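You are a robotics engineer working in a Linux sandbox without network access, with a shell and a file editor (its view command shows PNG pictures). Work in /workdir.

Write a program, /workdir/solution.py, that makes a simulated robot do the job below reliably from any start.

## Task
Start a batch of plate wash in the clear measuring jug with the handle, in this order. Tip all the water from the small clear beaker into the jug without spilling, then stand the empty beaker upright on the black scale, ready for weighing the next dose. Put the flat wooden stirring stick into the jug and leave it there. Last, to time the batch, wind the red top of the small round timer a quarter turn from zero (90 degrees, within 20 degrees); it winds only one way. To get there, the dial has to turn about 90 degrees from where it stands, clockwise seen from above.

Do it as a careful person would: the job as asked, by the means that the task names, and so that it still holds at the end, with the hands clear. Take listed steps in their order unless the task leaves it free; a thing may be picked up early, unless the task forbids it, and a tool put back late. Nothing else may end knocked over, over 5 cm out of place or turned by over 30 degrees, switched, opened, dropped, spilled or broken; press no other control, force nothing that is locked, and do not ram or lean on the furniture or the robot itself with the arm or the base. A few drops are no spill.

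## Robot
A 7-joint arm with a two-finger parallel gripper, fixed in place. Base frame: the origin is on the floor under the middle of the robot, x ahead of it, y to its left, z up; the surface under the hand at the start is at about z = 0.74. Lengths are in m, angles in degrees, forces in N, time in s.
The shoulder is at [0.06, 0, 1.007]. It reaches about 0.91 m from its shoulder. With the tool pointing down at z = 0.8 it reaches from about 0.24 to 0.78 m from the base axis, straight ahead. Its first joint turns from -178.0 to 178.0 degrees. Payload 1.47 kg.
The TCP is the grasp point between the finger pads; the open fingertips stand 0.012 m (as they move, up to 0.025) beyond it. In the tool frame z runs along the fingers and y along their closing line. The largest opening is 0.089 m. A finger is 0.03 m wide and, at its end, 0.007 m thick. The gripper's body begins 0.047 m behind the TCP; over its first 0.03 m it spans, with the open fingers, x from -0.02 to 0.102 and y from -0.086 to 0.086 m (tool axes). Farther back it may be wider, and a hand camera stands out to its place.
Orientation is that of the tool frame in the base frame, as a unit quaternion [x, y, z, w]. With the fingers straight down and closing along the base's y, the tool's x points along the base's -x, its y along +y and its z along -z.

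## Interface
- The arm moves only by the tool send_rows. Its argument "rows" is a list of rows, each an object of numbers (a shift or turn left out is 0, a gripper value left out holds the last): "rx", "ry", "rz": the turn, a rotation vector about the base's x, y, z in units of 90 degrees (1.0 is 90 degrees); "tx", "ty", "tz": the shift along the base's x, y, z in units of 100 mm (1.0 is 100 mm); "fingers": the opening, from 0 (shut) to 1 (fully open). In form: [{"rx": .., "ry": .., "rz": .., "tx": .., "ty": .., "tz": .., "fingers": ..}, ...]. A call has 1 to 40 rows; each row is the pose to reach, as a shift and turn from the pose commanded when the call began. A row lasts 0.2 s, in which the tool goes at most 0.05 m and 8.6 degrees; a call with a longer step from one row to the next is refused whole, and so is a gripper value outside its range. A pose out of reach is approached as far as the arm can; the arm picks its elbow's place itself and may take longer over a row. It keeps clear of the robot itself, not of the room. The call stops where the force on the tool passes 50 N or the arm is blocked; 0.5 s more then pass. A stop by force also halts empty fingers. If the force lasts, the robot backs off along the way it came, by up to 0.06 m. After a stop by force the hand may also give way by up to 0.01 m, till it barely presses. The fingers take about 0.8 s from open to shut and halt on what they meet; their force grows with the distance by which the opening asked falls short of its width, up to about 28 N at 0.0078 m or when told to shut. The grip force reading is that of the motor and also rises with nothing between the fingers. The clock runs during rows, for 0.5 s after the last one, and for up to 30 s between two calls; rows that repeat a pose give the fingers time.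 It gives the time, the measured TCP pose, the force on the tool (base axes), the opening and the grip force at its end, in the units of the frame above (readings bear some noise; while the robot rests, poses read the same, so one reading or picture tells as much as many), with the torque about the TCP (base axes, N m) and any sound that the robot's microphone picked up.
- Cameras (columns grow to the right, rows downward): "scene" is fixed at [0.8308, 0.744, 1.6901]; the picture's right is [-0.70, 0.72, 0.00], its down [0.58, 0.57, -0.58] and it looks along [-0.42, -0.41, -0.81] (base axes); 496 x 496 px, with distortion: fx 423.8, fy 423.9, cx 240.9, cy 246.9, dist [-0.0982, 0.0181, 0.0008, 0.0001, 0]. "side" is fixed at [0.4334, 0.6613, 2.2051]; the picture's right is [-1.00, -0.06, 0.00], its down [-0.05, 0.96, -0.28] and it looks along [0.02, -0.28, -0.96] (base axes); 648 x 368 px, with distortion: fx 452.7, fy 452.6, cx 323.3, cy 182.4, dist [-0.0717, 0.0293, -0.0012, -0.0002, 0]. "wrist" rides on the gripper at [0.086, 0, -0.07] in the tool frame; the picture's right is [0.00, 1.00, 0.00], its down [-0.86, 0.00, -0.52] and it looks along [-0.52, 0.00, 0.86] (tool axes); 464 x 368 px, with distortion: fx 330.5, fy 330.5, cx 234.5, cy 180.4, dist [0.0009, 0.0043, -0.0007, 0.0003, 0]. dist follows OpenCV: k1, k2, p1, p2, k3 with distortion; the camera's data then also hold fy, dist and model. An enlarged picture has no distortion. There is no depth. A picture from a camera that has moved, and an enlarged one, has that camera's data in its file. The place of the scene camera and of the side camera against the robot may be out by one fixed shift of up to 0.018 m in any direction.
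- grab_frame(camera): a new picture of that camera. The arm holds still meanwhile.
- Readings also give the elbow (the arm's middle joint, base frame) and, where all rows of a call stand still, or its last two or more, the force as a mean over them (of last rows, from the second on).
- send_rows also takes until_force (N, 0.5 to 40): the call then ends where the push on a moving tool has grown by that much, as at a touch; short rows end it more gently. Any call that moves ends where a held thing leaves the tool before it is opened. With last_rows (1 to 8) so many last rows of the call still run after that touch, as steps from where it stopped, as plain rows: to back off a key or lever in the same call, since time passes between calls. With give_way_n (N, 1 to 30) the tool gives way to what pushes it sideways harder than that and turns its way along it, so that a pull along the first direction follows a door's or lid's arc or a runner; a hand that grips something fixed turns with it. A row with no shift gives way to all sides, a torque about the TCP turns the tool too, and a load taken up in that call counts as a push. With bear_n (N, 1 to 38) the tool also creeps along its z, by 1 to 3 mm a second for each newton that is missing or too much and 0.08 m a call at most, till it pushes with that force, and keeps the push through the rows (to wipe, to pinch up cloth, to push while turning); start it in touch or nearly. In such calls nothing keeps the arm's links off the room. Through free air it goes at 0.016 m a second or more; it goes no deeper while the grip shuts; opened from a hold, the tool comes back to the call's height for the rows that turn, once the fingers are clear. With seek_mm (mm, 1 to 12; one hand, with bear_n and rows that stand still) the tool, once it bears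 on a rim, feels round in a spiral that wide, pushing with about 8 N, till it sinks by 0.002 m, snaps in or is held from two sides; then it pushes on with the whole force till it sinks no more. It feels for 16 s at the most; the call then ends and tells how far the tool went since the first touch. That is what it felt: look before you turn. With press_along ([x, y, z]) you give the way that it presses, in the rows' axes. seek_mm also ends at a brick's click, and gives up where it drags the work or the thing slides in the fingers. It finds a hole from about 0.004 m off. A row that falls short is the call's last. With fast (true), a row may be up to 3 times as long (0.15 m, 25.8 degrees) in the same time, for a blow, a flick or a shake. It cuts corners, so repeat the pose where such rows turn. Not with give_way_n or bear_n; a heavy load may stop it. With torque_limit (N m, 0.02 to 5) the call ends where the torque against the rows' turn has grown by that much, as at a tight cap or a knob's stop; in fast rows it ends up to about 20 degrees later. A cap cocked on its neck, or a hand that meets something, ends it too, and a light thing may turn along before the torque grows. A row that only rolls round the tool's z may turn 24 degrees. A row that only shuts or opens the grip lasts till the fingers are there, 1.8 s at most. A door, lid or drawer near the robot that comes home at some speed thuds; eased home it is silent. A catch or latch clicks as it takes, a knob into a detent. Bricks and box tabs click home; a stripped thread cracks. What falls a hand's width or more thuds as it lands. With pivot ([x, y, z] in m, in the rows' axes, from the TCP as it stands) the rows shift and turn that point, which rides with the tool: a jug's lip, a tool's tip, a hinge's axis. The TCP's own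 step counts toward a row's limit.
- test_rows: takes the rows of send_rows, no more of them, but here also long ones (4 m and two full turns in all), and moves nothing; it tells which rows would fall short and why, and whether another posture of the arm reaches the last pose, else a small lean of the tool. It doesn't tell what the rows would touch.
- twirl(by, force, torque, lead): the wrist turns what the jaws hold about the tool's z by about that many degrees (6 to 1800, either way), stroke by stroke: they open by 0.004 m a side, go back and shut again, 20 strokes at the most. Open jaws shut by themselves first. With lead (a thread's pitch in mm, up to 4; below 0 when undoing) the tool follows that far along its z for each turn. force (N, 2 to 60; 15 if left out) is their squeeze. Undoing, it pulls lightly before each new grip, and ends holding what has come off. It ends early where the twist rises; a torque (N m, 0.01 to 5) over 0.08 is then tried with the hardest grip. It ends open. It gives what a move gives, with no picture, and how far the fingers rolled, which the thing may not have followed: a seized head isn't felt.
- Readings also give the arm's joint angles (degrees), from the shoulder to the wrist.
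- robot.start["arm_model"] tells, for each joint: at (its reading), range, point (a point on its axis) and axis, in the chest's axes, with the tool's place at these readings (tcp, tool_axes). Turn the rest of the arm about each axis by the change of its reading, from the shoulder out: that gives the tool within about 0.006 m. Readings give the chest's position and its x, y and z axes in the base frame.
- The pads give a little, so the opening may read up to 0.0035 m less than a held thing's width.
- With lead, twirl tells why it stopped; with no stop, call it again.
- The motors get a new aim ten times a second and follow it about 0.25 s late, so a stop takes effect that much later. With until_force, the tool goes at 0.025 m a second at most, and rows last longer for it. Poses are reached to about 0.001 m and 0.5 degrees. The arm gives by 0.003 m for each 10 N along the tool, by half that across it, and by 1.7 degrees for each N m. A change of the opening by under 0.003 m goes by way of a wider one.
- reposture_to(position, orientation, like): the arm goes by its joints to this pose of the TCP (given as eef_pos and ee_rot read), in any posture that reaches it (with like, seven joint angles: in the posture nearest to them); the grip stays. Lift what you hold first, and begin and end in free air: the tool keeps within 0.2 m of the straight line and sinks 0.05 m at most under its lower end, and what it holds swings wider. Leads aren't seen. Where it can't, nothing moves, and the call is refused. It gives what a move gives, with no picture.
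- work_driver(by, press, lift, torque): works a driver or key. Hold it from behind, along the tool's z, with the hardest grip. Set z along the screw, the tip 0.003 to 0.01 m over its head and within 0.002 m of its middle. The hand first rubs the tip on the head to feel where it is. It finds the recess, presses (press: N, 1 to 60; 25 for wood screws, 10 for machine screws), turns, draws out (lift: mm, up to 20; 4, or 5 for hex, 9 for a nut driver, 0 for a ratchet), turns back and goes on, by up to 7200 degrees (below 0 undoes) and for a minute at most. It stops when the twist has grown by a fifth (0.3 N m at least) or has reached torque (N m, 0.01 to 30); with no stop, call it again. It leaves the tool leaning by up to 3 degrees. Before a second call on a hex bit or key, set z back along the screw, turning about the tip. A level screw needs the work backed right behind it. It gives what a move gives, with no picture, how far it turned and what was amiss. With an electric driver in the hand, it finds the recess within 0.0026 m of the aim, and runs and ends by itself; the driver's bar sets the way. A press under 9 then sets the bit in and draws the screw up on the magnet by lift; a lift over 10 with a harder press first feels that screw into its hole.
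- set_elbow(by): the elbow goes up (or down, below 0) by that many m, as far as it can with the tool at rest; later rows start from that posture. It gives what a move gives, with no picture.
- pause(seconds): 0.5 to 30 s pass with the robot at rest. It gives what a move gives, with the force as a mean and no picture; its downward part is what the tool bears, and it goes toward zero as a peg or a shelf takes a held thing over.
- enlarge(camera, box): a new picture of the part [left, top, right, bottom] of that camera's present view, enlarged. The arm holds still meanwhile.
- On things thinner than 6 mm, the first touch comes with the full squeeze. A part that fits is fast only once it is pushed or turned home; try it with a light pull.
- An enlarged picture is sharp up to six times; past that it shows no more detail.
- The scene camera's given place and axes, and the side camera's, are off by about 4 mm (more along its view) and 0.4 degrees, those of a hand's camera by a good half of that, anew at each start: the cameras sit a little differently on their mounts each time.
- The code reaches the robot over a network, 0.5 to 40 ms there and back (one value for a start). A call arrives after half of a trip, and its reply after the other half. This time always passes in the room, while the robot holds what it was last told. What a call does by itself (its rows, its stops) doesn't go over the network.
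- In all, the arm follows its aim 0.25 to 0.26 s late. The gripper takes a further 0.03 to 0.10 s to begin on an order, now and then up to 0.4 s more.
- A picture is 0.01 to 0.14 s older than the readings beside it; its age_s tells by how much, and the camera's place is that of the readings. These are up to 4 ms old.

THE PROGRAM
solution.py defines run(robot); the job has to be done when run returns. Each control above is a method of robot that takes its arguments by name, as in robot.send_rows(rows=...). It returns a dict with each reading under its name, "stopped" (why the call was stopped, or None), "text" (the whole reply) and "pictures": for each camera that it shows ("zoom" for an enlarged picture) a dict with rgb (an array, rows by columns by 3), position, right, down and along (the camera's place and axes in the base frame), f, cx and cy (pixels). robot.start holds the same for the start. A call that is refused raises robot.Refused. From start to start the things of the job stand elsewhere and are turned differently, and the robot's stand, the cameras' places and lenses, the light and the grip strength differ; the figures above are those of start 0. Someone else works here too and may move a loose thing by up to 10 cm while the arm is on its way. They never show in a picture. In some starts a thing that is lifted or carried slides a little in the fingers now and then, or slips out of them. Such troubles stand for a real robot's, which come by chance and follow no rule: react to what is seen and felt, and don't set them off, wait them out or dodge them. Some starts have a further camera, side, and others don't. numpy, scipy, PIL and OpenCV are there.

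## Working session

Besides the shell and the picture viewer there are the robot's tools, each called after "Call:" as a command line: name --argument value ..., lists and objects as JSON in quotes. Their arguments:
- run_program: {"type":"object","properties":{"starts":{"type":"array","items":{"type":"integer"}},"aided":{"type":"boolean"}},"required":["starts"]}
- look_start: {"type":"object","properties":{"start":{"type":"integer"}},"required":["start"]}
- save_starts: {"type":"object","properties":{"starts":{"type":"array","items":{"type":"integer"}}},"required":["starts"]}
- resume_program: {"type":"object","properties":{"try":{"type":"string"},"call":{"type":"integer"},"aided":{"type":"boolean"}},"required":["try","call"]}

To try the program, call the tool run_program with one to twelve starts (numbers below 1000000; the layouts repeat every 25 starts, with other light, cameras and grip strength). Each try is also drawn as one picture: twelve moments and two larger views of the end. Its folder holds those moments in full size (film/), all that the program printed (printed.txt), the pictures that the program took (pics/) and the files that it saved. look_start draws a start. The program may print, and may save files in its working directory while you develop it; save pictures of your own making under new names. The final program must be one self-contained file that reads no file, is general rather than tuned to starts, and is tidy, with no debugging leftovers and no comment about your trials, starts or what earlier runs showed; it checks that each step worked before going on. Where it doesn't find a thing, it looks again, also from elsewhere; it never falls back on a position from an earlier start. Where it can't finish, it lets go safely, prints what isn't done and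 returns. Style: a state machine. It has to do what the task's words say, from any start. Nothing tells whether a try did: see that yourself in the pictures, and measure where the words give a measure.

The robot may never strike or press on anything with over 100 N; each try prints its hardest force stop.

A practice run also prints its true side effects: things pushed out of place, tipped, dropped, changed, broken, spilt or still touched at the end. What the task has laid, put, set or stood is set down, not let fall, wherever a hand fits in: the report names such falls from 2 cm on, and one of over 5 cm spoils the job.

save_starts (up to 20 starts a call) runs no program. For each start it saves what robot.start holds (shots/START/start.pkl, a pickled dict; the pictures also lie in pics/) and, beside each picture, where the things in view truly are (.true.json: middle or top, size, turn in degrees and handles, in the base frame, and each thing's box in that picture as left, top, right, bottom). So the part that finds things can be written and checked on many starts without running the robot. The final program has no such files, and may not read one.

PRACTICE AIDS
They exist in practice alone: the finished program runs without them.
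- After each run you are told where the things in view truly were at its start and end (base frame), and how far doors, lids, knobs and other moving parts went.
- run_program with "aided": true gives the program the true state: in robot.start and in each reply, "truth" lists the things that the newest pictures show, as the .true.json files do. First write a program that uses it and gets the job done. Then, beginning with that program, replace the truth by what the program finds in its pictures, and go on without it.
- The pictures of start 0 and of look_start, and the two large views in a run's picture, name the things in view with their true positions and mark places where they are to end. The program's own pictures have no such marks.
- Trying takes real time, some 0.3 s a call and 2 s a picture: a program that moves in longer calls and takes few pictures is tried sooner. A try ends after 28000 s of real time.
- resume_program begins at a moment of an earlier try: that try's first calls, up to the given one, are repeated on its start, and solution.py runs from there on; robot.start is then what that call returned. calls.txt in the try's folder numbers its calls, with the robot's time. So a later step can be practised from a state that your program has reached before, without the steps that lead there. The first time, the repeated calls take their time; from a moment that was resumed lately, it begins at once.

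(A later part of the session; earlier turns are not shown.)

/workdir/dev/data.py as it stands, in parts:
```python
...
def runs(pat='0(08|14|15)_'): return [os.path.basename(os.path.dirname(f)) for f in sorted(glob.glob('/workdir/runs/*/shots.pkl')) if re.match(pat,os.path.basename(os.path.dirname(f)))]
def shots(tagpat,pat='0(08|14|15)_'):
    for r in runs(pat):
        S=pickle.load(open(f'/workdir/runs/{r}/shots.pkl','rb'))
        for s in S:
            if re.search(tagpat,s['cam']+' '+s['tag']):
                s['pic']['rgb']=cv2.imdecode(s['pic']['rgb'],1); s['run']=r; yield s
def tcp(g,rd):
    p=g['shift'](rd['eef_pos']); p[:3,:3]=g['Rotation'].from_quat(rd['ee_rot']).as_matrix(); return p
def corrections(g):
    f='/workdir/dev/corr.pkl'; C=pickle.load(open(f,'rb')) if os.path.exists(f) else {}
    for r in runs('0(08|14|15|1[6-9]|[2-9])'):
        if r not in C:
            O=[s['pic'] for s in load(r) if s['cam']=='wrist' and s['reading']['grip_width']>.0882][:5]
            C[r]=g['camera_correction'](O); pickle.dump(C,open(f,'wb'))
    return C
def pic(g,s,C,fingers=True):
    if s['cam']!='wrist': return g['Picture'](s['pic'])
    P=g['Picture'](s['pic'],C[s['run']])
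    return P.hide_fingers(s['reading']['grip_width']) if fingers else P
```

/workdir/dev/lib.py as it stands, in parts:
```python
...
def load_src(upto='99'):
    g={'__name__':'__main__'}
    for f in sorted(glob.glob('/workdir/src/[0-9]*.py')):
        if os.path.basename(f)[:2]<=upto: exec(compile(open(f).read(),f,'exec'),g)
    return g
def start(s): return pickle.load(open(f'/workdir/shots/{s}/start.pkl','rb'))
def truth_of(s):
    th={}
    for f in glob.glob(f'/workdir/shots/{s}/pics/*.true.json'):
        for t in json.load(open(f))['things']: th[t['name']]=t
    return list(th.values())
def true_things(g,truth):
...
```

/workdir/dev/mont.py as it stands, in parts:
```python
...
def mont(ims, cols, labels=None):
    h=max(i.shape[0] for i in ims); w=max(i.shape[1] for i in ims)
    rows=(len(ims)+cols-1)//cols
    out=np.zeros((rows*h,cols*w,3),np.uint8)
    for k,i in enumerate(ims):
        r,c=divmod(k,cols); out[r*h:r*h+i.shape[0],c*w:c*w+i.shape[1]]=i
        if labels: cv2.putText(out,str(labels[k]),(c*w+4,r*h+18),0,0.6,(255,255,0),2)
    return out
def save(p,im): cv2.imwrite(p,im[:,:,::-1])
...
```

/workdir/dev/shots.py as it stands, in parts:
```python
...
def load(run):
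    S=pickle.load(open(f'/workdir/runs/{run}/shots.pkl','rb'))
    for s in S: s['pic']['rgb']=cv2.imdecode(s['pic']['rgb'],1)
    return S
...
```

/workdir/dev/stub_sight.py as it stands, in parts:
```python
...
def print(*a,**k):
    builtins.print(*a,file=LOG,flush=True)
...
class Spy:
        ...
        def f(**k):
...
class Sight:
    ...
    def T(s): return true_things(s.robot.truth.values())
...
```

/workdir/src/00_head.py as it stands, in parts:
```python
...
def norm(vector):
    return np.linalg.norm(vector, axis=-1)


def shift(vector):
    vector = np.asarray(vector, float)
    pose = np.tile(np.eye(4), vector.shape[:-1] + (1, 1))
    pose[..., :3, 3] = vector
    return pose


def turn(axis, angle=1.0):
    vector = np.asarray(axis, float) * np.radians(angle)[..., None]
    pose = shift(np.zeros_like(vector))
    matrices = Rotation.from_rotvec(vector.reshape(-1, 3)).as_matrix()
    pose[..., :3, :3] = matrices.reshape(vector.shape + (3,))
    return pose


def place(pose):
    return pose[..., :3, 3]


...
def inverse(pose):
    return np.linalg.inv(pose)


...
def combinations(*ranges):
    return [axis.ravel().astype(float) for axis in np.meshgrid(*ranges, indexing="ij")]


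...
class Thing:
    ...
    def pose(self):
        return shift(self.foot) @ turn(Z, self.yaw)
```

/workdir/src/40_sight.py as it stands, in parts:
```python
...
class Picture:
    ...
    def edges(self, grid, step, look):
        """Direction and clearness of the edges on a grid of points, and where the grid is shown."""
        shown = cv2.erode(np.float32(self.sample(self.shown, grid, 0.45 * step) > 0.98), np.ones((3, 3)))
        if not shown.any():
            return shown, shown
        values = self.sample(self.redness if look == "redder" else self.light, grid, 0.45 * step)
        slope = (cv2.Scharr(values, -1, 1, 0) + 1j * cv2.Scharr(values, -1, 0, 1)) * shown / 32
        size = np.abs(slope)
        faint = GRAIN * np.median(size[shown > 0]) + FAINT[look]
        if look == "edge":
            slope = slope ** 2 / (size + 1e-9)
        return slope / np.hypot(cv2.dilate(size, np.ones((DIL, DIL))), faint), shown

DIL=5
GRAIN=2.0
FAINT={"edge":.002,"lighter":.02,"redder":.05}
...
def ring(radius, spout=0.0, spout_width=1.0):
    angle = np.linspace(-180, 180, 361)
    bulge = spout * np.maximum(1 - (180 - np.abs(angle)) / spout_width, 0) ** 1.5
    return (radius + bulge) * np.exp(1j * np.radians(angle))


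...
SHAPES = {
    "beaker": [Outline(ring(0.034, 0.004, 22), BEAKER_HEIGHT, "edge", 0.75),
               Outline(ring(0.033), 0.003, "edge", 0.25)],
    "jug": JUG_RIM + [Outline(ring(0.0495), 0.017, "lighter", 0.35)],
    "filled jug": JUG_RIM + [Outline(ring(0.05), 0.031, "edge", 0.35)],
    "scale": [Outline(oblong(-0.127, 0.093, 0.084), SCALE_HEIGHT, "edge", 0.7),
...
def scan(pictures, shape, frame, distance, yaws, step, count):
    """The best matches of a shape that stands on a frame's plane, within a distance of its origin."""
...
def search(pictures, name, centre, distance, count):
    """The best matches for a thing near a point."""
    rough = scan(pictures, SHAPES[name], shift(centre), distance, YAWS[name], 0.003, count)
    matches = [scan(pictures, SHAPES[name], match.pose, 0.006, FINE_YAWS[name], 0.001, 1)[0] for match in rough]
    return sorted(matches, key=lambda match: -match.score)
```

```bash
cd /workdir/dev; cat > t_beak.py <<'E'
from data import *
g=load_src(); C=corrections(g); norm=g['norm']; O=g['Outline']; ring=g['ring']; H=.095
sets={'wrist':[],'scene':[],'view':[]}
for r in runs('015'):
    S=[s for s in load(r) if s['cam']=='wrist' and re.match('start|survey',s['tag'])]
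    sets['wrist'].append(([pic(g,dict(s,run=r),C) for s in S],true_things(g,S[-1]['truth'].values())['beaker'],.02))
for s in range(25): sets['scene'].append(([g['Picture'](start(s)['pictures']['scene'])],true_things(g,truth_of(s))['beaker'],.045))
for s in shots('wrist measure (beaker|jug|timer) view','015'): sets['view'].append(([pic(g,s,C)],true_things(g,s['truth'].values())['beaker'],.02,'beaker' in s['tag']))
def ridge(d,w): return [O(ring(.034+d,.004,22)[::-1],H,'lighter',w/2),O(ring(.034-d,.004,22),H,'lighter',w/2)]
V={'now':g['SHAPES']['beaker'],
 'ridge':ridge(.0017,1),
 'mix':[O(ring(.034,.004,22),H,'edge',.4),O(ring(.033),.003,'edge',.15)]+ridge(.0017,.45),
 'mix2':[O(ring(.034,.004,22),H,'edge',.3),O(ring(.032),.03,'edge',.2)]+ridge(.002,.5)}
g['FINE_YAWS']['beaker']=np.arange(0,360,60.)
for a in sys.argv[2:]: exec(a,g)
for k in sys.argv[1].split(','):
    g['SHAPES']['beaker']=V[k]
    for lab,S in sets.items():
        R=[]
        for pics,T,lim,*pos in S:
            F=g['search'](pics,'beaker',np.array([.5,.22,.74]),.62,5); d=[norm(m.pose[:3,3]-T.foot) for m in F]
            R.append((max([m.score for m,x in zip(F,d) if x<lim],default=0) if not pos or pos[0] else np.nan,max([m.score for m,x in zip(F,d) if x>.06],default=0)))
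        R=np.array(R); print(k,lab,'true',np.nanpercentile(R[:,0],[0,15,50]).round(2),'false',np.percentile(R[:,1],[50,85,100]).round(2),'wrong',(R[:,0]<=R[:,1]).sum(),flush=True)
E
export OPENBLAS_NUM_THREADS=1; python3 t_beak.py now,ridge "FAINT['lighter']=.004" > o1.txt & python3 t_beak.py mix,mix2 "FAINT['lighter']=.004"; wait; cat o1.txt
```

```text
mix wrist true [0.   0.   0.09] false [0.03 0.04 0.06] wrong 4
mix scene true [0.   0.   0.05] false [0.01 0.03 0.06] wrong 11
mix view true [0.15 0.18 0.2 ] false [0.01 0.02 0.06] wrong 0
mix2 wrist true [0.   0.   0.07] false [0.02 0.04 0.05] wrong 5
mix2 scene true [0. 0. 0.] false [0.01 0.02 0.03] wrong 18
mix2 view true [0.16 0.17 0.21] false [0.01 0.02 0.05] wrong 0
now wrist true [0.07 0.1  0.16] false [0.08 0.15 0.2 ] wrong 2
now scene true [0.   0.07 0.15] false [0.1  0.15 0.17] wrong 6
now view true [0.23 0.28 0.3 ] false [0.05 0.1  0.14] wrong 0
ridge wrist true [0. 0. 0.] false [0.03 0.06 0.1 ] wrong 8
ridge scene true [0. 0. 0.] false [0.02 0.03 0.04] wrong 14
ridge view true [0.2  0.25 0.37] false [0.03 0.06 0.15] wrong 0
```

```bash
cd /workdir; python3 - <<'E'
p='/workdir/src/40_sight.py'; s=open(p).read()
s=s.replace("YAWS[name], 0.003, count)","YAWS[name], STEP, count)").replace("DIL=5","DIL=5;STEP=.003;SM=0")
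s=s.replace('''            slope = slope ** 2 / (size + 1e-9)
''','''            slope = slope ** 2 / (size + 1e-9)
            if SM:
                slope = cv2.GaussianBlur(slope.real, (0, 0), SM) + 1j * cv2.GaussianBlur(slope.imag, (0, 0), SM)
                size = cv2.GaussianBlur(size, (0, 0), SM)
''')
open(p,'w').write(s)
E
cd dev; export OPENBLAS_NUM_THREADS=1; (for v in "STEP=.002" "STEP=.002;GRAIN=3" ; do echo $v; python3 t_beak.py now "$v"; done) > o1.txt & (for v in "STEP=.002;SM=1" "STEP=.002;SM=1;GRAIN=1.2" ; do echo $v; python3 t_beak.py now "$v"; done); wait; cat o1.txt
```

```text
STEP=.002;SM=1
now wrist true [0.11 0.13 0.19] false [0.1  0.16 0.21] wrong 1
now scene true [0.05 0.09 0.18] false [0.11 0.16 0.18] wrong 6
now view true [0.33 0.36 0.38] false [0.07 0.12 0.17] wrong 0
STEP=.002;SM=1;GRAIN=1.2
now wrist true [0.13 0.15 0.21] false [0.11 0.17 0.26] wrong 1
now scene true [0.09 0.12 0.2 ] false [0.13 0.19 0.21] wrong 5
now view true [0.34 0.37 0.39] false [0.08 0.16 0.2 ] wrong 0
STEP=.002
now wrist true [0.07 0.1  0.16] false [0.09 0.15 0.2 ] wrong 2
now scene true [0.   0.09 0.15] false [0.1  0.15 0.17] wrong 7
now view true [0.23 0.28 0.3 ] false [0.05 0.1  0.14] wrong 0
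STEP=.002;GRAIN=3
now wrist true [0.05 0.08 0.14] false [0.09 0.14 0.15] wrong 3
now scene true [0.   0.06 0.13] false [0.08 0.12 0.14] wrong 7
now view true [0.22 0.26 0.29] false [0.04 0.07 0.14] wrong 0
```

```bash
cd /workdir; for r in runs/014_*; do echo $r; grep -E "held stick off|held beaker off|^touch|EVENT" $r/log.txt | cut -c1-110 | sed 's/  */ /g; s/held //; s/ off//' | tr '\n' ';' | cut -c1-1300; echo; done
```

```text
runs/014_start10
 beaker [0.001 0. 0. ] tilt 0; beaker [ 0.0002 -0.0001 0.0003] tilt 0; beaker [-0.0004 0.0008 -0.0004] tilt 0; beaker [-0.0002 0.0001 -0.0009] tilt 0; beaker [0.0002 0. 0.0003] tilt 0;touch True [ 5.45103749e-05 -7.01771963e-05 -5.83182157e-04];touch True [ 0.00025612 0.00050099 -0.00235411]; stick [0.0221 0.0863 0.002 1. ] tilt 0 0.0; stick [ 0.0225 0.0858 -0.185 1. ] tilt 0 0.0; stick [-0.125 0.0551 -0.1992 1. ] tilt 0 28.0; stick [-0.2616 -0.0086 -0.1552 1. ] tilt 0 60.0; stick [-0.1593 -0.0355 -0.1079 1. ] tilt 0 60.0; stick [-0.1093 -0.0451 -0.0923 1. ] tilt 0 60.0;touch False [-0.00056602 -0.0018974 -0.01760942];EVENT dial 93.0 92.6;EVENT TROUBLE wind 101 a move ended early (None);

runs/014_start11
 beaker [ 0. -0. 0.] tilt 0; beaker [-0.0001 0.0005 -0.0003] tilt 0; beaker [ 0.0004 0.0003 -0.0001] tilt 0; beaker [ 0.0005 0.0004 -0.0003] tilt 0; beaker [-0.0001 0.0001 -0. ] tilt 0;touch True [-5.50167397e-04 -1.54652256e-05 -5.92528623e-04];touch True [ 4.49552068e-05 1.10985948e-03 -2.06362433e-03]; stick [-7.0e-04 -1.9e-03 6.0e-03 1.0e+00] tilt 1 0.0; stick [-9.0e-04 -1.5e-03 5.2e-03 1.0e+00] tilt 2 0.0; stick [-1.1e-03 -9.0e-04 5.4e-03 1.0e+00] tilt 32 30.0; stick [-1.0e-03 -7.0e-04 5.3e-03 1.0e+00] tilt 62 60.0; stick [-1.0e-03 -8.0e-04 5.2e-03 1.0e+00] tilt 62 60.0; stick [-0.0011 -0.0014 0.0057 1. ] tilt 62 60.0;touch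 True [ 5.29720803e-05 -8.01806474e-04 9.16203141e-05];EVENT dial 93.0 92.4;EVENT TROUBLE wind 100 a move ended early (None);

runs/014_start12
 beaker [-0. -0. 0.] tilt 0; beaker [ 0.0003 -0.0006 0.0004] tilt 0; beaker [-0.0006 0.0002 -0.0007] tilt 0; beaker [-0.0008 0.0006 -0.0011] tilt 0; beaker [ 0.0009 -0.0003 0.0001] tilt 0;touch True [ 0.00053255 0.00063005 -0.00057801];touch True [-0.0003786 0.00041016 -0.00206362]; stick [-7.e-04 7.e-04 5.e-03 1.e+00] tilt 1 0.0; stick [-5.0e-04 4.0e-04 5.3e-03 1.0e+00] tilt 2 1.0; stick [-6.0e-04 4.0e-04 4.7e-03 1.0e+00] tilt 31 30.0; stick [-3.0e-04 1.0e-03 4.8e-03 1.0e+00] tilt 61 60.0; stick [-1.0e-03 2.0e-04 5.1e-03 1.0e+00] tilt 61 60.0; stick [-3.0e-04 -1.0e-04 4.8e-03 1.0e+00] tilt 61 60.0;touch True [ 0.00051461 -0.00044942 -0.00108616];EVENT dial 93.0 92.3;EVENT TROUBLE wind 102 a move ended early (None);

runs/014_start17
 beaker [ 0. -0. 0.] tilt 0; beaker [ 0.0003 -0.0004 -0.0001] tilt 0; beaker [-0.0021 -0.001 -0.0071] tilt 2; beaker [-0.0011 -0.0005 -0.0121] tilt 8; beaker [ 0. -0.0004 0.0005] tilt 8;touch True [ 3.24775528e-04 6.15039452e-05 -2.72234828e-03];touch True [-2.54741055e-04 1.45656016e-05 -1.96362433e-03]; stick [-3.1e-03 4.0e-04 5.0e-03 1.0e+00] tilt 1 0.0; stick [-2.9e-03 -4.0e-04 4.6e-03 1.0e+00] tilt 2 0.0; stick [-2.9e-03 5.0e-04 5.0e-03 1.0e+00] tilt 39 31.0; stick [-0.0025 0. 0.0053 1. ] tilt 77 60.0; stick [-2.6e-03 2.0e-04 4.9e-03 1.0e+00] tilt 77 60.0; stick [-2.6e-03 2.0e-04 5.3e-03 1.0e+00] tilt 77 60.0;touch True [0.00154839 0.00022854 0.0061515 ];EVENT dial 93.0 91.1;EVENT TROUBLE wind 101 a move ended early (None);

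runs/014_start19
 beaker [ 0.001 -0.001 0. ] tilt 0; beaker [-0.0005 -0.0001 0.0001] tilt 0; beaker [-0.0006 0.0002 -0.0011] tilt 0; beaker [-0.0002 0. -0.0008] tilt 0; beaker [-0.0007 -0.0008 0.0004] tilt 0;touch True [ 0.00062732 0.00044397 -0.00038901];touch True [-0.00044326 -0.00039658 -0.00206362]; stick [-2.e-03 -3.e-04 5.e-03 1.e+00] tilt 1 0.0; stick [-1.2e-03 -2.0e-04 5.2e-03 1.0e+00] tilt 1 0.0; stick [-2.2e-03 -7.0e-04 4.8e-03 1.0e+00] tilt 40 27.0; stick [-1.2e-03 -3.0e-04 4.9e-03 1.0e+00] tilt 77 60.0; stick [-1.8e-03 -1.0e-04 4.6e-03 1.0e+00] tilt 77 60.0; stick [-1.5e-03 -3.0e-04 5.0e-03 1.0e+00] tilt 77 60.0;touch True [ 0.00014147 -0.00039471 0.00792256];EVENT dial 93.0 91.4;EVENT TROUBLE wind 103 a move ended early (None);

runs/014_start2
 beaker [0. 0. 0.] tilt 0; beaker [-0.0005 -0.0002 -0.0006] tilt 0; beaker [ 0.0003 -0. 0.0002] tilt 0; beaker [ 0.0014 -0.0001 0.0008] tilt 0; beaker [-0.0002 0.0014 -0.0003] tilt 0;touch True [-0.0006699 0.00054127 0.00018974];touch True [-0.00058258 -0.00127809 -0.00196362]; stick [-1.9e-03 -5.0e-04 5.0e-03 1.0e+00] tilt 1 0.0; stick [-1.2e-03 -6.0e-04 3.9e-03 1.0e+00] tilt 1 0.0; stick [-2.0e-03 6.0e-04 4.7e-03 1.0e+00] tilt 32 30.0; stick [-1.8e-03 -2.0e-04 4.5e-03 1.0e+00] tilt 61 60.0; stick [-1.9e-03 -4.0e-04 4.4e-03 1.0e+00] tilt 61 60.0; stick [-1.5e-03 -6.0e-04 4.9e-03 1.0e+00] tilt 61 60.0;touch True [0.00126347 0.00191952 0.00015975];EVENT dial 93.0 89.3;EVENT TROUBLE wind 102 a move ended early (None);

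runs/014_start3
 beaker [0.001 0.002 0. ] tilt 0; beaker [-0.0007 -0.0006 0.0001] tilt 0; beaker [ 0.0008 -0.0002 0. ] tilt 0; beaker [ 0.0011 -0.0003 -0.0016] tilt 1; beaker [ 0.0003 0.0001 -0. ] tilt 1;touch True [ 0.00014951 -0.00050296 -0.00071476];touch True [ 0.00115474 0.00021457 -0.00206362]; stick [-1.3e-03 5.0e-04 5.0e-03 1.0e+00] tilt 1 0.0; stick [-1.3e-03 4.0e-04 -3.0e-04 1.0e+00] tilt 3 0.0; stick [-1.9e-03 4.0e-04 2.0e-04 1.0e+00] tilt 34 30.0; stick [-2.e-03 -4.e-04 2.e-04 1.e+00] tilt 63 60.0; stick [-1.7e-03 3.0e-04 -7.0e-04 1.0e+00] tilt 63 60.0; stick [-2.e-03 -4.e-04 -1.e-04 1.e+00] tilt 63 60.0;touch True [-0.00024798 0.00042712 0.0045621 ];EVENT dial 93.0 90.6;EVENT TROUBLE wind 100 a move ended early (None);

runs/014_start5
 beaker [-0.001 -0. 0. ] tilt 0; beaker [ 0.0008 0.0004 -0.0001] tilt 0; beaker [ 0.0002 -0.0004 0.0003] tilt 0; beaker [ 0.0016 -0.0035 -0.006 ] tilt 8; beaker [-0.0004 -0.0002 0.0003] tilt 8;touch True [ 5.98473647e-04 8.86590586e-05 -1.72248071e-03];touch True [ 0.0012709 0.00025438 -0.00216362]; stick [-0.0022 -0. 0.005 1. ] tilt 1 0.0; stick [-2.1e-03 -4.0e-04 5.3e-03 1.0e+00] tilt 2 0.0; stick [-1.7e-03 -7.0e-04 5.2e-03 1.0e+00] tilt 31 30.0; stick [-2.7e-03 -4.0e-04 5.1e-03 1.0e+00] tilt 61 60.0; stick [-2.6e-03 -6.0e-04 5.2e-03 1.0e+00] tilt 61 60.0; stick [-2.3e-03 -6.0e-04 4.6e-03 1.0e+00] tilt 61 60.0;touch True [-1.34945831e-03 -3.35590462e-05 8.61208292e-04];EVENT dial 93.0 92.9;EVENT TROUBLE wind 103 a move ended early (None);

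runs/014_start6
 beaker [-0. 0. 0.] tilt 0; beaker [ 0.0002 -0. -0.0003] tilt 0; beaker [-0.0004 -0.0008 -0.0001] tilt 0; beaker [-0.0006 -0.0008 -0.0001] tilt 0; beaker [ 0.0008 -0.0003 -0.0002] tilt 0;touch True [-8.22004272e-05 6.94857000e-04 -4.16701897e-04];touch True [ 0.00082333 0.00024143 -0.00196362]; stick [-1.4e-03 -3.0e-04 5.0e-03 1.0e+00] tilt 1 0.0; stick [-1.2e-03 -5.0e-04 5.0e-03 1.0e+00] tilt 2 0.0; stick [-1.5e-03 -8.0e-04 5.7e-03 1.0e+00] tilt 33 29.0; stick [-0.002 -0. 0.0052 1. ] tilt 61 60.0; stick [-1.4e-03 -5.0e-04 5.5e-03 1.0e+00] tilt 61 60.0; stick [-0.0017 -0. 0.0048 1. ] tilt 61 60.0;touch True [-0.0003035 -0.00071322 -0.00018531];EVENT dial 93.0 91.6;EVENT TROUBLE wind 100 a move ended early (None);

runs/014_start7
 beaker [0. 0. 0.] tilt 0; beaker [-0.0005 0.0003 0. ] tilt 0; beaker [ 0.0006 -0.0001 0.0001] tilt 0; beaker [-0.0015 -0.0005 -0.0013] tilt 1; beaker [ 0.0002 0.0011 -0.0004] tilt 1;touch True [ 9.66810069e-05 -4.69617602e-04 2.92852140e-04];touch True [ 0.0002798 -0.0001615 -0.00186362]; stick [-0.0069 -0.0588 0.002 1. ] tilt 0 0.0; stick [-0.0066 -0.058 -0.1836 1. ] tilt 0 0.0; stick [-0.1395 -0.2294 -0.0834 1. ] tilt 0 30.0; stick [-0.2256 -0.1957 0.2333 1. ] tilt 0 60.0; stick [-0.1227 -0.1419 0.2368 1. ] tilt 0 60.0; stick [-0.0705 -0.1234 0.2366 1. ] tilt 0 60.0;touch False [-0.00067446 0.00011889 -0.01839484];EVENT dial 93.0 92.3;EVENT TROUBLE wind 104 a move ended early (None);

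runs/014_start8
 beaker [ 0.001 -0. 0. ] tilt 0; beaker [-0.0005 0.0005 -0.0002] tilt 0; beaker [ 0.0006 -0.0003 -0.0001] tilt 0; beaker [ 0.0005 0.0007 -0.0001] tilt 1; beaker [-0.0003 -0.0001 -0.0003] tilt 1;touch True [-2.30033123e-05 3.62463579e-04 4.24021696e-04];touch True [ 9.25451936e-05 -3.72810322e-05 -1.76362433e-03]; stick [ 0.0492 -0.0614 0.002 1. ] tilt 0 0.0; stick [ 0.0491 -0.0618 -0.1823 1. ] tilt 0 0.0; stick [-0.0061 0.271 -0.1907 1. ] tilt 0 31.0; stick [-0.0889 0.5641 0.1241 1. ] tilt 0 60.0; stick [0.0111 0.5187 0.1535 1. ] tilt 0 60.0; stick [0.0624 0.5038 0.1621 1. ] tilt 0 60.0;touch False [ 7.03606068e-05 1.06716760e-04 -1.89992482e-02];EVENT dial 93.0 92.5;EVENT TROUBLE wind 103 a move ended early (None);

runs/014_start9
 beaker [ 0. -0. 0.] tilt 0; beaker [-0.0008 0.0002 0.0003] tilt 0; beaker [-0.0001 0.0005 -0.0002] tilt 0; beaker [ 0.0003 0.0004 -0.0003] tilt 0; beaker [-0.0003 -0.0004 -0.0009] tilt 0;touch True [8.76091805e-04 4.92170015e-04 7.71131594e-05];touch True [-0.00078887 0.00015691 -0.00206362]; stick [-1.4e-03 4.0e-04 5.0e-03 1.0e+00] tilt 1 0.0; stick [-7.0e-04 1.0e-04 5.4e-03 1.0e+00] tilt 2 1.0; stick [-1.5e-03 8.0e-04 4.6e-03 1.0e+00] tilt 32 30.0; stick [-1.4e-03 -1.0e-04 5.4e-03 1.0e+00] tilt 61 60.0; stick [-0.0017 0. 0.0046 1. ] tilt 61 60.0; stick [-1.6e-03 -1.0e-04 4.4e-03 1.0e+00] tilt 61 60.0;touch True [ 0.00095084 -0.00034041 0.00038261];EVENT dial 93.0 92.2;EVENT TROUBLE wind 100 a move ended early (None);
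```

```bash
cd /workdir; sed -i 's/DIL=5;STEP=.003;SM=0/DIL=5;STEP=.003;SM=1/' src/40_sight.py; cd dev; cat > t_hold.py <<'E'
from data import *
g=load_src(); C=corrections(g); globals().update({k:g[k] for k in 'shift turn apply inverse norm X Y Z place combinations scan SHAPES Outline ring wrap'.split()})
for a in sys.argv[1:]: exec(a,g)
shape=g.get('HELD') or SHAPES['beaker']; E=[]; ims=[]
for r in runs('014'):
    S=[dict(s,run=r) for s in load(r) if s['tag']=='held beaker']
    T0=tcp(g,S[0]['reading']); b=true_things(g,S[0]['truth'].values())['beaker']; az=np.degrees(np.arctan2(T0[1,2],T0[0,2]))
    grip=inverse(shift(b.foot+.095*Z)@turn(Z,az))@T0; yaw=np.array([b.yaw-az]); out=r[4:]
    for s in S:
        P=pic(g,s,C,False); rim=tcp(g,s['reading'])@inverse(grip); t0=time.time()
        M=[scan([P],shape,rim@shift(-.026*Z)@turn(Y,tl)@shift((dz-.069)*Z),.01,yaw,.001,1,)[0] for tl,dz in zip(*combinations(np.arange(-12,13,3),np.arange(-.016,.005,.002)))]
        m=max(M,key=lambda m:m.score); c=place(m.pose@shift([-.002,0,.0475])); t=s['truth']['lab beaker']
        e=(c-t['centre'])*1000; tilt=np.degrees(np.arccos(m.pose[2,2])); E.append([*e,tilt-t['tilt'],m.quality])
        out+=' | %s %.0f/%d q%.2f'%(e.round().astype(int).tolist(),tilt,t['tilt'],m.quality)
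    print(out)
E=np.array(E); print(E.mean(0).round(2),E.std(0).round(2),abs(E).max(0).round(2),time.time()-t0)
E
cat > t_jug.py <<'E'
from data import *
g=load_src(); C=corrections(g); norm=g['norm']
for a in sys.argv[1:]: exec(a,g)
for r in runs('0(08|14)'):
    out=r[1:].replace('_start','/')
    for s in load(r):
        s['run']=r; TT=true_things(g,s['truth'].values())
        if s['cam']=='wrist' and (s['tag']=='tilted' or s['tag']=='held beaker' and 'jug' in TT and 22<s['n']<30 and norm((TT['beaker'].foot-TT['jug'].foot)[:2])<.1): name=shape='jug'
        elif s['cam']=='zoom' and s['tag'].startswith('moved'): name=s['tag'][6:]; shape='filled jug' if name=='jug' and s['n']>32 else name
        else: continue
        T=TT[name]; F=g['search']([pic(g,s,C)],shape,T.foot,.12,3); d=[norm(m.pose[:3,3]-T.foot) for m in F]
        good=[(m,x) for m,x in zip(F,d) if x<.04]; bad=max([m.score for m,x in zip(F,d) if x>=.04],default=0)
        out+='|%s%s '%(s['cam'][0],shape[0].upper())+('%2.0f e%2.0f'%(good[0][0].score*100,good[0][1]*1000) if good else ' MISS ')+' f%2.0f'%(bad*100)
    print(out,flush=True)
E
export OPENBLAS_NUM_THREADS=1; python3 t_hold.py > o1.txt & python3 t_jug.py; wait; cat o1.txt
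```

```text
08/0|wJ 12 e 2 f 1|zJ 19 e 5 f-8|wJ 30 e 3 f 3|zS 11 e22 f-1|zF 27 e 6 f-6|zF 25 e 6 f-5|zF 24 e 6 f-10|zF 20 e 7 f-6
08/1|wJ  8 e 1 f 3|zJ 16 e16 f-10|wJ 23 e 2 f 2|zS 36 e16 f 9|zF 19 e13 f 1|zF 18 e13 f 0|zF 13 e13 f 3|zF 14 e12 f 1
08/2|wJ  4 e 6 f 3|zJ 27 e19 f-7|wJ 25 e 2 f 1|zS 37 e18 f-6|zF 32 e18 f-8
08/3
08/5
08/6
14/10|wJ  9 e 3 f 0|zJ 17 e16 f-3|zJ 12 e17 f-6|wJ 27 e 2 f 1|zS 23 e19 f 4|zF 26 e18 f-7|zF 26 e18 f-6|zF 23 e18 f-6|zF 26 e18 f-6
14/11|wJ  9 e 1 f 1|zJ 22 e23 f-7|zJ 22 e23 f-7|wJ 16 e 1 f 3|zS 23 e26 f-4|zF 22 e24 f-9|zF  9 e22 f-7|zF  2 e16 f-6|zF 28 e24 f-8
14/12|wJ  4 e 4 f 2|zJ 15 e19 f-9|zJ 19 e20 f-9|wJ 17 e 1 f 1|zS 20 e12 f-1|zF 32 e19 f-8|zF 15 e20 f-8|zF  5 e30 f-5|zF 21 e19 f-5
14/17|wJ  6 e 8 f 3|zJ 12 e19 f-5|zJ 12 e20 f-6|wJ 17 e 1 f 3|zS 22 e14 f 3|zF 10 e20 f-7|zF 11 e20 f-9|zF  9 e21 f-7|zF 10 e21 f-7
14/19|wJ  5 e 4 f 3|zJ 19 e14 f-7|zJ 17 e14 f-7|wJ 20 e 1 f 4|zS 27 e15 f 8|zF 26 e16 f-6|zF 24 e16 f-5|zF 20 e16 f-4|zF 19 e16 f-6
14/2|wJ  4 e 4 f 2|zJ 23 e19 f-10|zJ 26 e19 f-8|wJ 21 e 2 f 3|zS 38 e18 f-5|zF 32 e18 f-11|zF 31 e18 f-9|zF  2 e24 f-6|zF 27 e18 f-8
14/3|wJ 12 e 1 f 1|zJ 18 e22 f-9|zJ 19 e22 f-10|wJ 26 e 2 f 1|zS 23 e16 f 1|zF 18 e23 f-7|zF 17 e23 f-8|zF 12 e 5 f-8|zF 18 e24 f-6
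14/5|wJ  7 e 3 f 0|zJ 19 e21 f-6|zJ 31 e22 f-5|wJ 27 e 1 f 1|zS 36 e22 f-2|zF 34 e21 f-8|zF 32 e21 f-11|zF 20 e23 f-12|zF 24 e23 f-9
14/6|wJ 10 e 3 f 1|zJ 18 e 9 f-9|zJ  8 e 9 f-8|wJ 21 e 1 f 4|zS 19 e28 f-5|zF 18 e 9 f-10|zF  3 e23 f-12|zF  2 e26 f-7|zF  2 e23 f-9
14/7|wJ 15 e 1 f 2|zJ 13 e 8 f-8|zJ 12 e 8 f-8|wJ 19 e 2 f 1|zS 35 e 8 f 3|zF 37 e 8 f-11|zF 36 e 7 f-10|zF 36 e 7 f-10|zF 37 e 7 f-12
14/8|wJ  6 e 1 f 2|zJ 18 e19 f-10|zJ 15 e19 f-7|wJ 12 e 2 f 4|zS  MISS  f18|zF 36 e19 f-9|zF 36 e20 f-10|zF 19 e19 f-8|zF 36 e19 f-8
14/9|wJ 12 e 0 f 2|zJ 17 e 7 f-4|zJ 19 e 7 f-5|wJ 22 e 1 f 1|zS 37 e 8 f-3|zF 24 e 6 f-12|zF 23 e 6 f-11|zF 20 e 6 f-9|zF 22 e 6 f-6
start10 | [-1, 0, 2] 3/0 q0.64 | [-1, 1, 4] 0/0 q0.55 | [0, -1, 2] 0/0 q0.58 | [0, 0, 2] 0/0 q0.57 | [1, 0, 2] 0/0 q0.57
start11 | [1, 2, 3] 3/0 q0.55 | [0, 0, 2] 0/0 q0.50 | [0, 1, 2] 0/0 q0.61 | [1, 0, 0] 0/0 q0.59 | [3, -1, -4] 3/0 q0.61
start12 | [-1, 0, 2] 3/0 q0.69 | [0, -2, 0] 3/0 q0.64 | [1, -1, 0] 0/0 q0.64 | [1, -1, 0] 0/0 q0.57 | [1, 0, 0] 3/0 q0.55
start17 | [0, -1, 0] 3/0 q0.69 | [0, -3, 0] 0/0 q0.63 | [-2, -1, 6] 6/2 q0.66 | [3, 0, -4] 6/8 q0.47 | [3, 0, -3] 6/8 q0.46
start19 | [-2, 1, 0] 3/0 q0.63 | [-1, -2, -2] 0/0 q0.60 | [-1, -1, 2] 3/0 q0.60 | [0, 1, -2] 3/0 q0.46 | [2, 0, -2] 3/0 q0.53
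start2 | [-1, -1, 0] 3/0 q0.69 | [-1, 1, 0] 3/0 q0.62 | [0, 1, 2] 3/0 q0.62 | [0, 1, -2] 3/0 q0.53 | [0, 0, -2] 3/0 q0.56
start3 | [-1, -2, -2] 3/0 q0.63 | [0, -1, 0] 0/0 q0.58 | [-3, 1, 0] 6/0 q0.59 | [1, 0, -2] 0/1 q0.51 | [1, -1, -2] 0/1 q0.51
start5 | [-1, -1, -2] 3/0 q0.62 | [0, 0, 2] 0/0 q0.62 | [-1, 0, 2] 0/0 q0.60 | [0, -1, 3] 9/8 q0.50 | [3, -1, -1] 6/8 q0.46
start6 | [-1, 1, 3] 3/0 q0.67 | [0, 0, 2] 0/0 q0.61 | [-1, 1, 2] 0/0 q0.62 | [0, 1, 2] 0/0 q0.57 | [3, 1, -2] 3/0 q0.55
start7 | [-2, -1, -2] 3/0 q0.62 | [-1, -2, 1] 0/0 q0.52 | [-2, 0, 4] 0/0 q0.57 | [0, 0, 0] 0/1 q0.49 | [0, 0, 0] 0/1 q0.53
start8 | [-2, -3, 1] 3/0 q0.72 | [-1, -2, 0] 3/0 q0.72 | [2, 0, 1] 3/0 q0.62 | [0, -1, 2] 0/1 q0.47 | [0, 0, 0] 0/1 q0.54
start9 | [-2, -2, -2] 0/0 q0.71 | [-1, -1, 0] 0/0 q0.68 | [2, -1, 1] 3/0 q0.61 | [0, 0, 1] 0/0 q0.53 | [3, 0, -2] 3/0 q0.52
[-0.01 -0.38  0.38  1.34  0.58] [1.38 1.07 2.01 1.8  0.07] [3.07 2.9  6.28 6.   0.72] 1.5992496013641357
```

```bash
cd /workdir; for r in runs/014_start{2,9,17,10}; do echo $r; grep -A14 "STATE wind" $r/log.txt | tail -9 | cut -c1-230; done; cat runs/014_start9/calls.txt | tail -12 | cut -c1-250
```

```text
runs/014_start2
   95 send_ 139.8 [0.4379, -0.2785, 0.7983] [0.05, 0.28, 0.11] [0.0, -0.01, 0.01] 0.0614 [-26, 16, -11, 128, 5, 36, -50]   
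   97 send_ 141.2 [0.439, -0.2796, 0.7981] [-3.32, 2.83, 11.22] [0.13, 0.06, 0.0] 0.0614 [-26, 16, -11, 128, 5, 36, -50]   
   98 send_ 144.9 [0.441, -0.2804, 0.7978] [0.0, 2.2, 12.4] [0.06, 0.27, 0.01] 0.0614 [-11, 18, -25, 128, 12, 37, 38]   
EVENT dial 93.0 89.3
   100 send_ 146.4 [0.4411, -0.2804, 0.7978] [-0.29, -0.08, 0.18] [-0.03, 0.0, 0.02] 0.0889 [-11, 18, -25, 128, 12, 37, 38]   
   102 send_ 147.8 [0.4382, -0.2794, 0.8463] [-0.5, 0.3, 0.6] [0.01, 0.0, 0.01] 0.0889 [-10, 11, -27, 126, 8, 44, 41]   
EVENT TROUBLE wind 102 a move ended early (None)
   105 pause 149.4 [0.4382, -0.2793, 0.846] [-0.23, 0.01, -0.04] [0.0, 0.01, 0.01] 0.0889 [-10, 11, -27, 126, 8, 44, 41]   
{'name': 'lab beaker', 'centre': [0.721, 0.003, 0.805], 'size': [0.075, 0.071, 0.095], 'yaw': -112.0, 'tilt': 0, 'foot_top_z': [0.758, 0.853]} {'name': 'stirring stick', 'centre': [0.818, 0.321, 0.849], 'size': [0.25, 0.022, 0.005
runs/014_start9
   93 send_ 140.8 [0.3862, 0.1214, 0.7984] [-0.06, 0.02, -0.05] [0.02, -0.03, -0.01] 0.0614 [20, -4, 0, 154, 0, 30, -46]   
   95 send_ 142.2 [0.3875, 0.1218, 0.7981] [-4.17, -1.63, 11.71] [-0.02, 0.12, -0.01] 0.0614 [20, -3, 0, 153, 0, 30, -47]   
   96 send_ 146.0 [0.3878, 0.1229, 0.7983] [-2.9, -0.6, 13.6] [-0.15, 0.07, 0.03] 0.0614 [16, -3, 4, 153, 0, 30, 46]   
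EVENT dial 93.0 92.2
   98 send_ 147.6 [0.3878, 0.1229, 0.7982] [-0.18, 0.05, 0.23] [0.0, 0.0, -0.03] 0.0888 [16, -4, 4, 153, 0, 30, 46]   
   100 send_ 149.2 [0.386, 0.1208, 0.8477] [-0.3, 0.1, -0.8] [0.04, -0.01, 0.01] 0.0888 [16, -12, 4, 152, 1, 40, 45]   
EVENT TROUBLE wind 100 a move ended early (None)
   103 pause 150.9 [0.386, 0.1208, 0.8475] [-0.09, 0.06, -0.02] [-0.01, 0.02, 0.0] 0.0888 [16, -12, 4, 152, 1, 40, 45]   
{'name': 'lab beaker', 'centre': [0.769, 0.117, 0.805], 'size': [0.075, 0.071, 0.095], 'yaw': 123.0, 'tilt': 0, 'foot_top_z': [0.758, 0.853]} {'name': 'stirring stick', 'centre': [0.683, 0.359, 0.849], 'size': [0.25, 0.022, 0.005]
runs/014_start17
   94 send_ 138.1 [0.8246, 0.281, 0.8023] [-0.12, -0.04, 0.0] [0.02, 0.01, 0.0] 0.0622 [-2, 76, 37, 48, 16, 37, -78]   
   96 send_ 139.5 [0.8256, 0.2813, 0.802] [-3.47, -0.41, 8.99] [0.03, 0.26, -0.01] 0.0622 [-2, 77, 37, 47, 16, 37, -78]   
   97 send_ 143.2 [0.8231, 0.2903, 0.8032] [4.5, 0.1, 15.5] [-0.17, -0.12, 0.03] 0.0622 [53, 91, -74, 47, 37, 39, 57]   
EVENT dial 93.0 91.1
   99 send_ 144.8 [0.8232, 0.2902, 0.8033] [0.13, -0.11, 0.13] [0.0, -0.02, 0.02] 0.0889 [54, 91, -73, 47, 37, 39, 57]   
   101 send_ 146.2 [0.7964, 0.3007, 0.8308] [-0.1, -1.5, 0.4] [0.02, -0.01, 0.05] 0.0889 [61, 86, -72, 58, 37, 39, 54]   
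EVENT TROUBLE wind 101 a move ended early (None)
   104 pause 147.8 [0.7963, 0.3011, 0.831] [0.03, -0.03, 0.02] [-0.02, -0.02, -0.02] 0.0889 [62, 86, -72, 58, 37, 39, 54]   
{'name': 'lab beaker', 'centre': [0.751, 0.463, 0.805], 'size': [0.075, 0.071, 0.095], 'yaw': 138.0, 'tilt': 0, 'foot_top_z': [0.758, 0.853]} {'name': 'stirring stick', 'centre': [0.498, 0.719, 0.848], 'size': [0.25, 0.022, 0.005]
runs/014_start10
   94 send_ 136.3 [0.3109, 0.2284, 0.7983] [-3.28, -2.44, 11.88] [-0.1, 0.07, 0.0] 0.061 [41, -5, 1, 155, 0, 30, -47]   
   95 send_ 140.1 [0.3112, 0.2287, 0.7982] [-2.6, -2.0, 15.0] [-0.16, 0.14, 0.03] 0.061 [35, -5, 8, 155, 1, 30, 46]   
EVENT dial 93.0 92.6
   97 send_ 141.6 [0.311, 0.2285, 0.7983] [-0.01, -0.36, 0.1] [0.01, -0.03, 0.02] 0.0883 [35, -5, 8, 155, 1, 30, 46]   
   99 send_ 143.0 [0.3101, 0.2274, 0.849] [0.6, -0.2, 0.4] [0.03, 0.01, 0.02] 0.0883 [35, -14, 8, 153, 3, 41, 44]   
   101 send_ 145.1 [0.3106, 0.2276, 1.0136] [0.2, 0.6, 0.3] [-0.04, 0.04, -0.01] 0.0883 [34, -28, 7, 135, 3, 72, 43]   
EVENT TROUBLE wind 101 a move ended early (None)
   104 pause 146.7 [0.3108, 0.2274, 1.0134] [0.22, 0.17, 0.08] [-0.01, -0.04, 0.01] 0.0883 [34, -28, 7, 135, 3, 72, 43]   
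{'name': 'lab beaker', 'centre': [0.556, 0.531, 0.805], 'size': [0.075, 0.071, 0.095], 'yaw': 149.0, 'tilt': 0, 'foot_top_z': [0.758, 0.853]} {'name': 'stirring stick', 'centre': [0.248, 0.688, 0.742], 'size': [0.25, 0.022, 0.005]
92 139.1 s grab_frame
93 140.8 s send_rows
94 140.9 s grab_frame
95 142.2 s send_rows
96 146.0 s send_rows
97 146.0 s grab_frame
98 147.6 s send_rows
99 147.7 s grab_frame
100 149.2 s send_rows
101 149.2 s grab_frame
102 149.3 s grab_frame
103 150.9 s pause
```

```bash
cd /workdir/dev; cat > t_bottle.py <<'E'
from data import *
g=load_src(); C=corrections(g); norm=g['norm']; O=g['Outline']; ring=g['ring']; ims=[]
for r in runs('015'):
    S=[s for s in load(r) if s['cam']=='wrist' and re.match('start|survey|measure scale',s['tag'])]
    P=[pic(g,dict(s,run=r),C) for s in S]; TT=true_things(g,S[-1]['truth'].values()); out=r
    fr=g['shift']([.6,.1,.74])
    for rad in(.034,.037,.04):
        M=g['scan'](P,[O(ring(rad),.004,'lighter',1)],fr,.62,np.zeros(1),.002,6)
        M=[m for m in M if min(norm(m.pose[:3,3]-t.foot) for t in TT.values())>.11]
        out+=' | '+' '.join('%.2f(%.2f,%.2f)'%(m.score,*(np.linalg.inv(TT['scale'].pose)@m.pose)[:2,3]) for m in M[:2])
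    print(out)
    ims+=[s['pic']['rgb'] for s in S if s['tag'] in('survey 10','survey -25')]
save('/workdir/dev/m.png',cv2.resize(mont(ims,6),None,fx=.7,fy=.7,interpolation=cv2.INTER_AREA))
E
sed -i '1a import cv2' t_bottle.py; OPENBLAS_NUM_THREADS=1 python3 t_bottle.py
```

```text
015_start25 | 0.07(0.35,0.02) 0.07(-0.42,0.56) | 0.06(-0.71,0.22) 0.06(0.36,0.01) | 0.07(0.36,0.01) 0.06(-0.01,-0.50)
015_start29 | 0.09(0.43,0.21) 0.09(0.45,0.22) | 0.09(0.43,0.21) 0.08(0.49,0.24) | 0.09(0.43,0.22) 0.08(0.49,0.24)
015_start33 | 0.16(0.35,0.44) 0.16(0.19,0.63) | 0.17(0.35,0.44) 0.10(0.35,0.48) | 0.14(0.35,0.45) 0.10(0.35,0.48)
015_start35 | 0.09(0.21,-0.49) 0.08(-0.70,-0.03) | 0.09(0.21,-0.49) 0.08(-0.71,-0.04) | 0.09(-0.71,-0.04) 0.09(0.22,-0.49)
015_start38 | 0.10(0.34,-0.41) 0.10(0.38,0.22) | 0.11(0.33,-0.41) 0.09(0.38,0.22) | 0.12(0.33,-0.41) 0.09(0.38,0.23)
015_start39 | 0.21(0.18,0.57) 0.11(0.38,0.02) | 0.17(0.18,0.57) 0.11(0.38,0.27) | 0.11(0.38,0.27) 0.11(0.39,0.02)
015_start40 | 0.06(-0.58,-0.20) 0.05(-0.13,-0.50) | 0.06(-0.58,-0.20) 0.05(0.20,0.39) | 0.06(-0.59,-0.20) 0.06(0.20,0.39)
015_start41 | 0.13(0.26,0.57) 0.07(0.27,-0.46) | 0.11(0.26,0.57) 0.07(0.34,0.57) | 0.09(0.26,0.57) 0.06(0.27,-0.46)
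015_start43 | 0.12(0.49,0.37) 0.11(0.49,0.29) | 0.11(0.49,0.38) 0.10(0.50,0.20) | 0.12(0.50,0.38) 0.10(0.50,0.29)
015_start44 | 0.07(-0.63,0.25) 0.05(-0.53,-0.01) | 0.04(-0.53,-0.01) 0.05(0.36,-0.31) | 0.07(0.36,-0.31) 0.05(-0.53,-0.01)
015_start45 | 0.11(-0.71,0.17) 0.07(-0.12,-0.63) | 0.09(-0.70,0.16) 0.06(-0.12,-0.64) | 0.10(-0.71,0.16) 0.06(-0.01,-0.56)
015_start49 | 0.10(0.36,-0.41) 0.09(0.40,-0.33) | 0.10(0.36,-0.41) 0.08(0.41,-0.33) | 0.09(0.36,-0.41) 0.08(0.41,-0.33)
```

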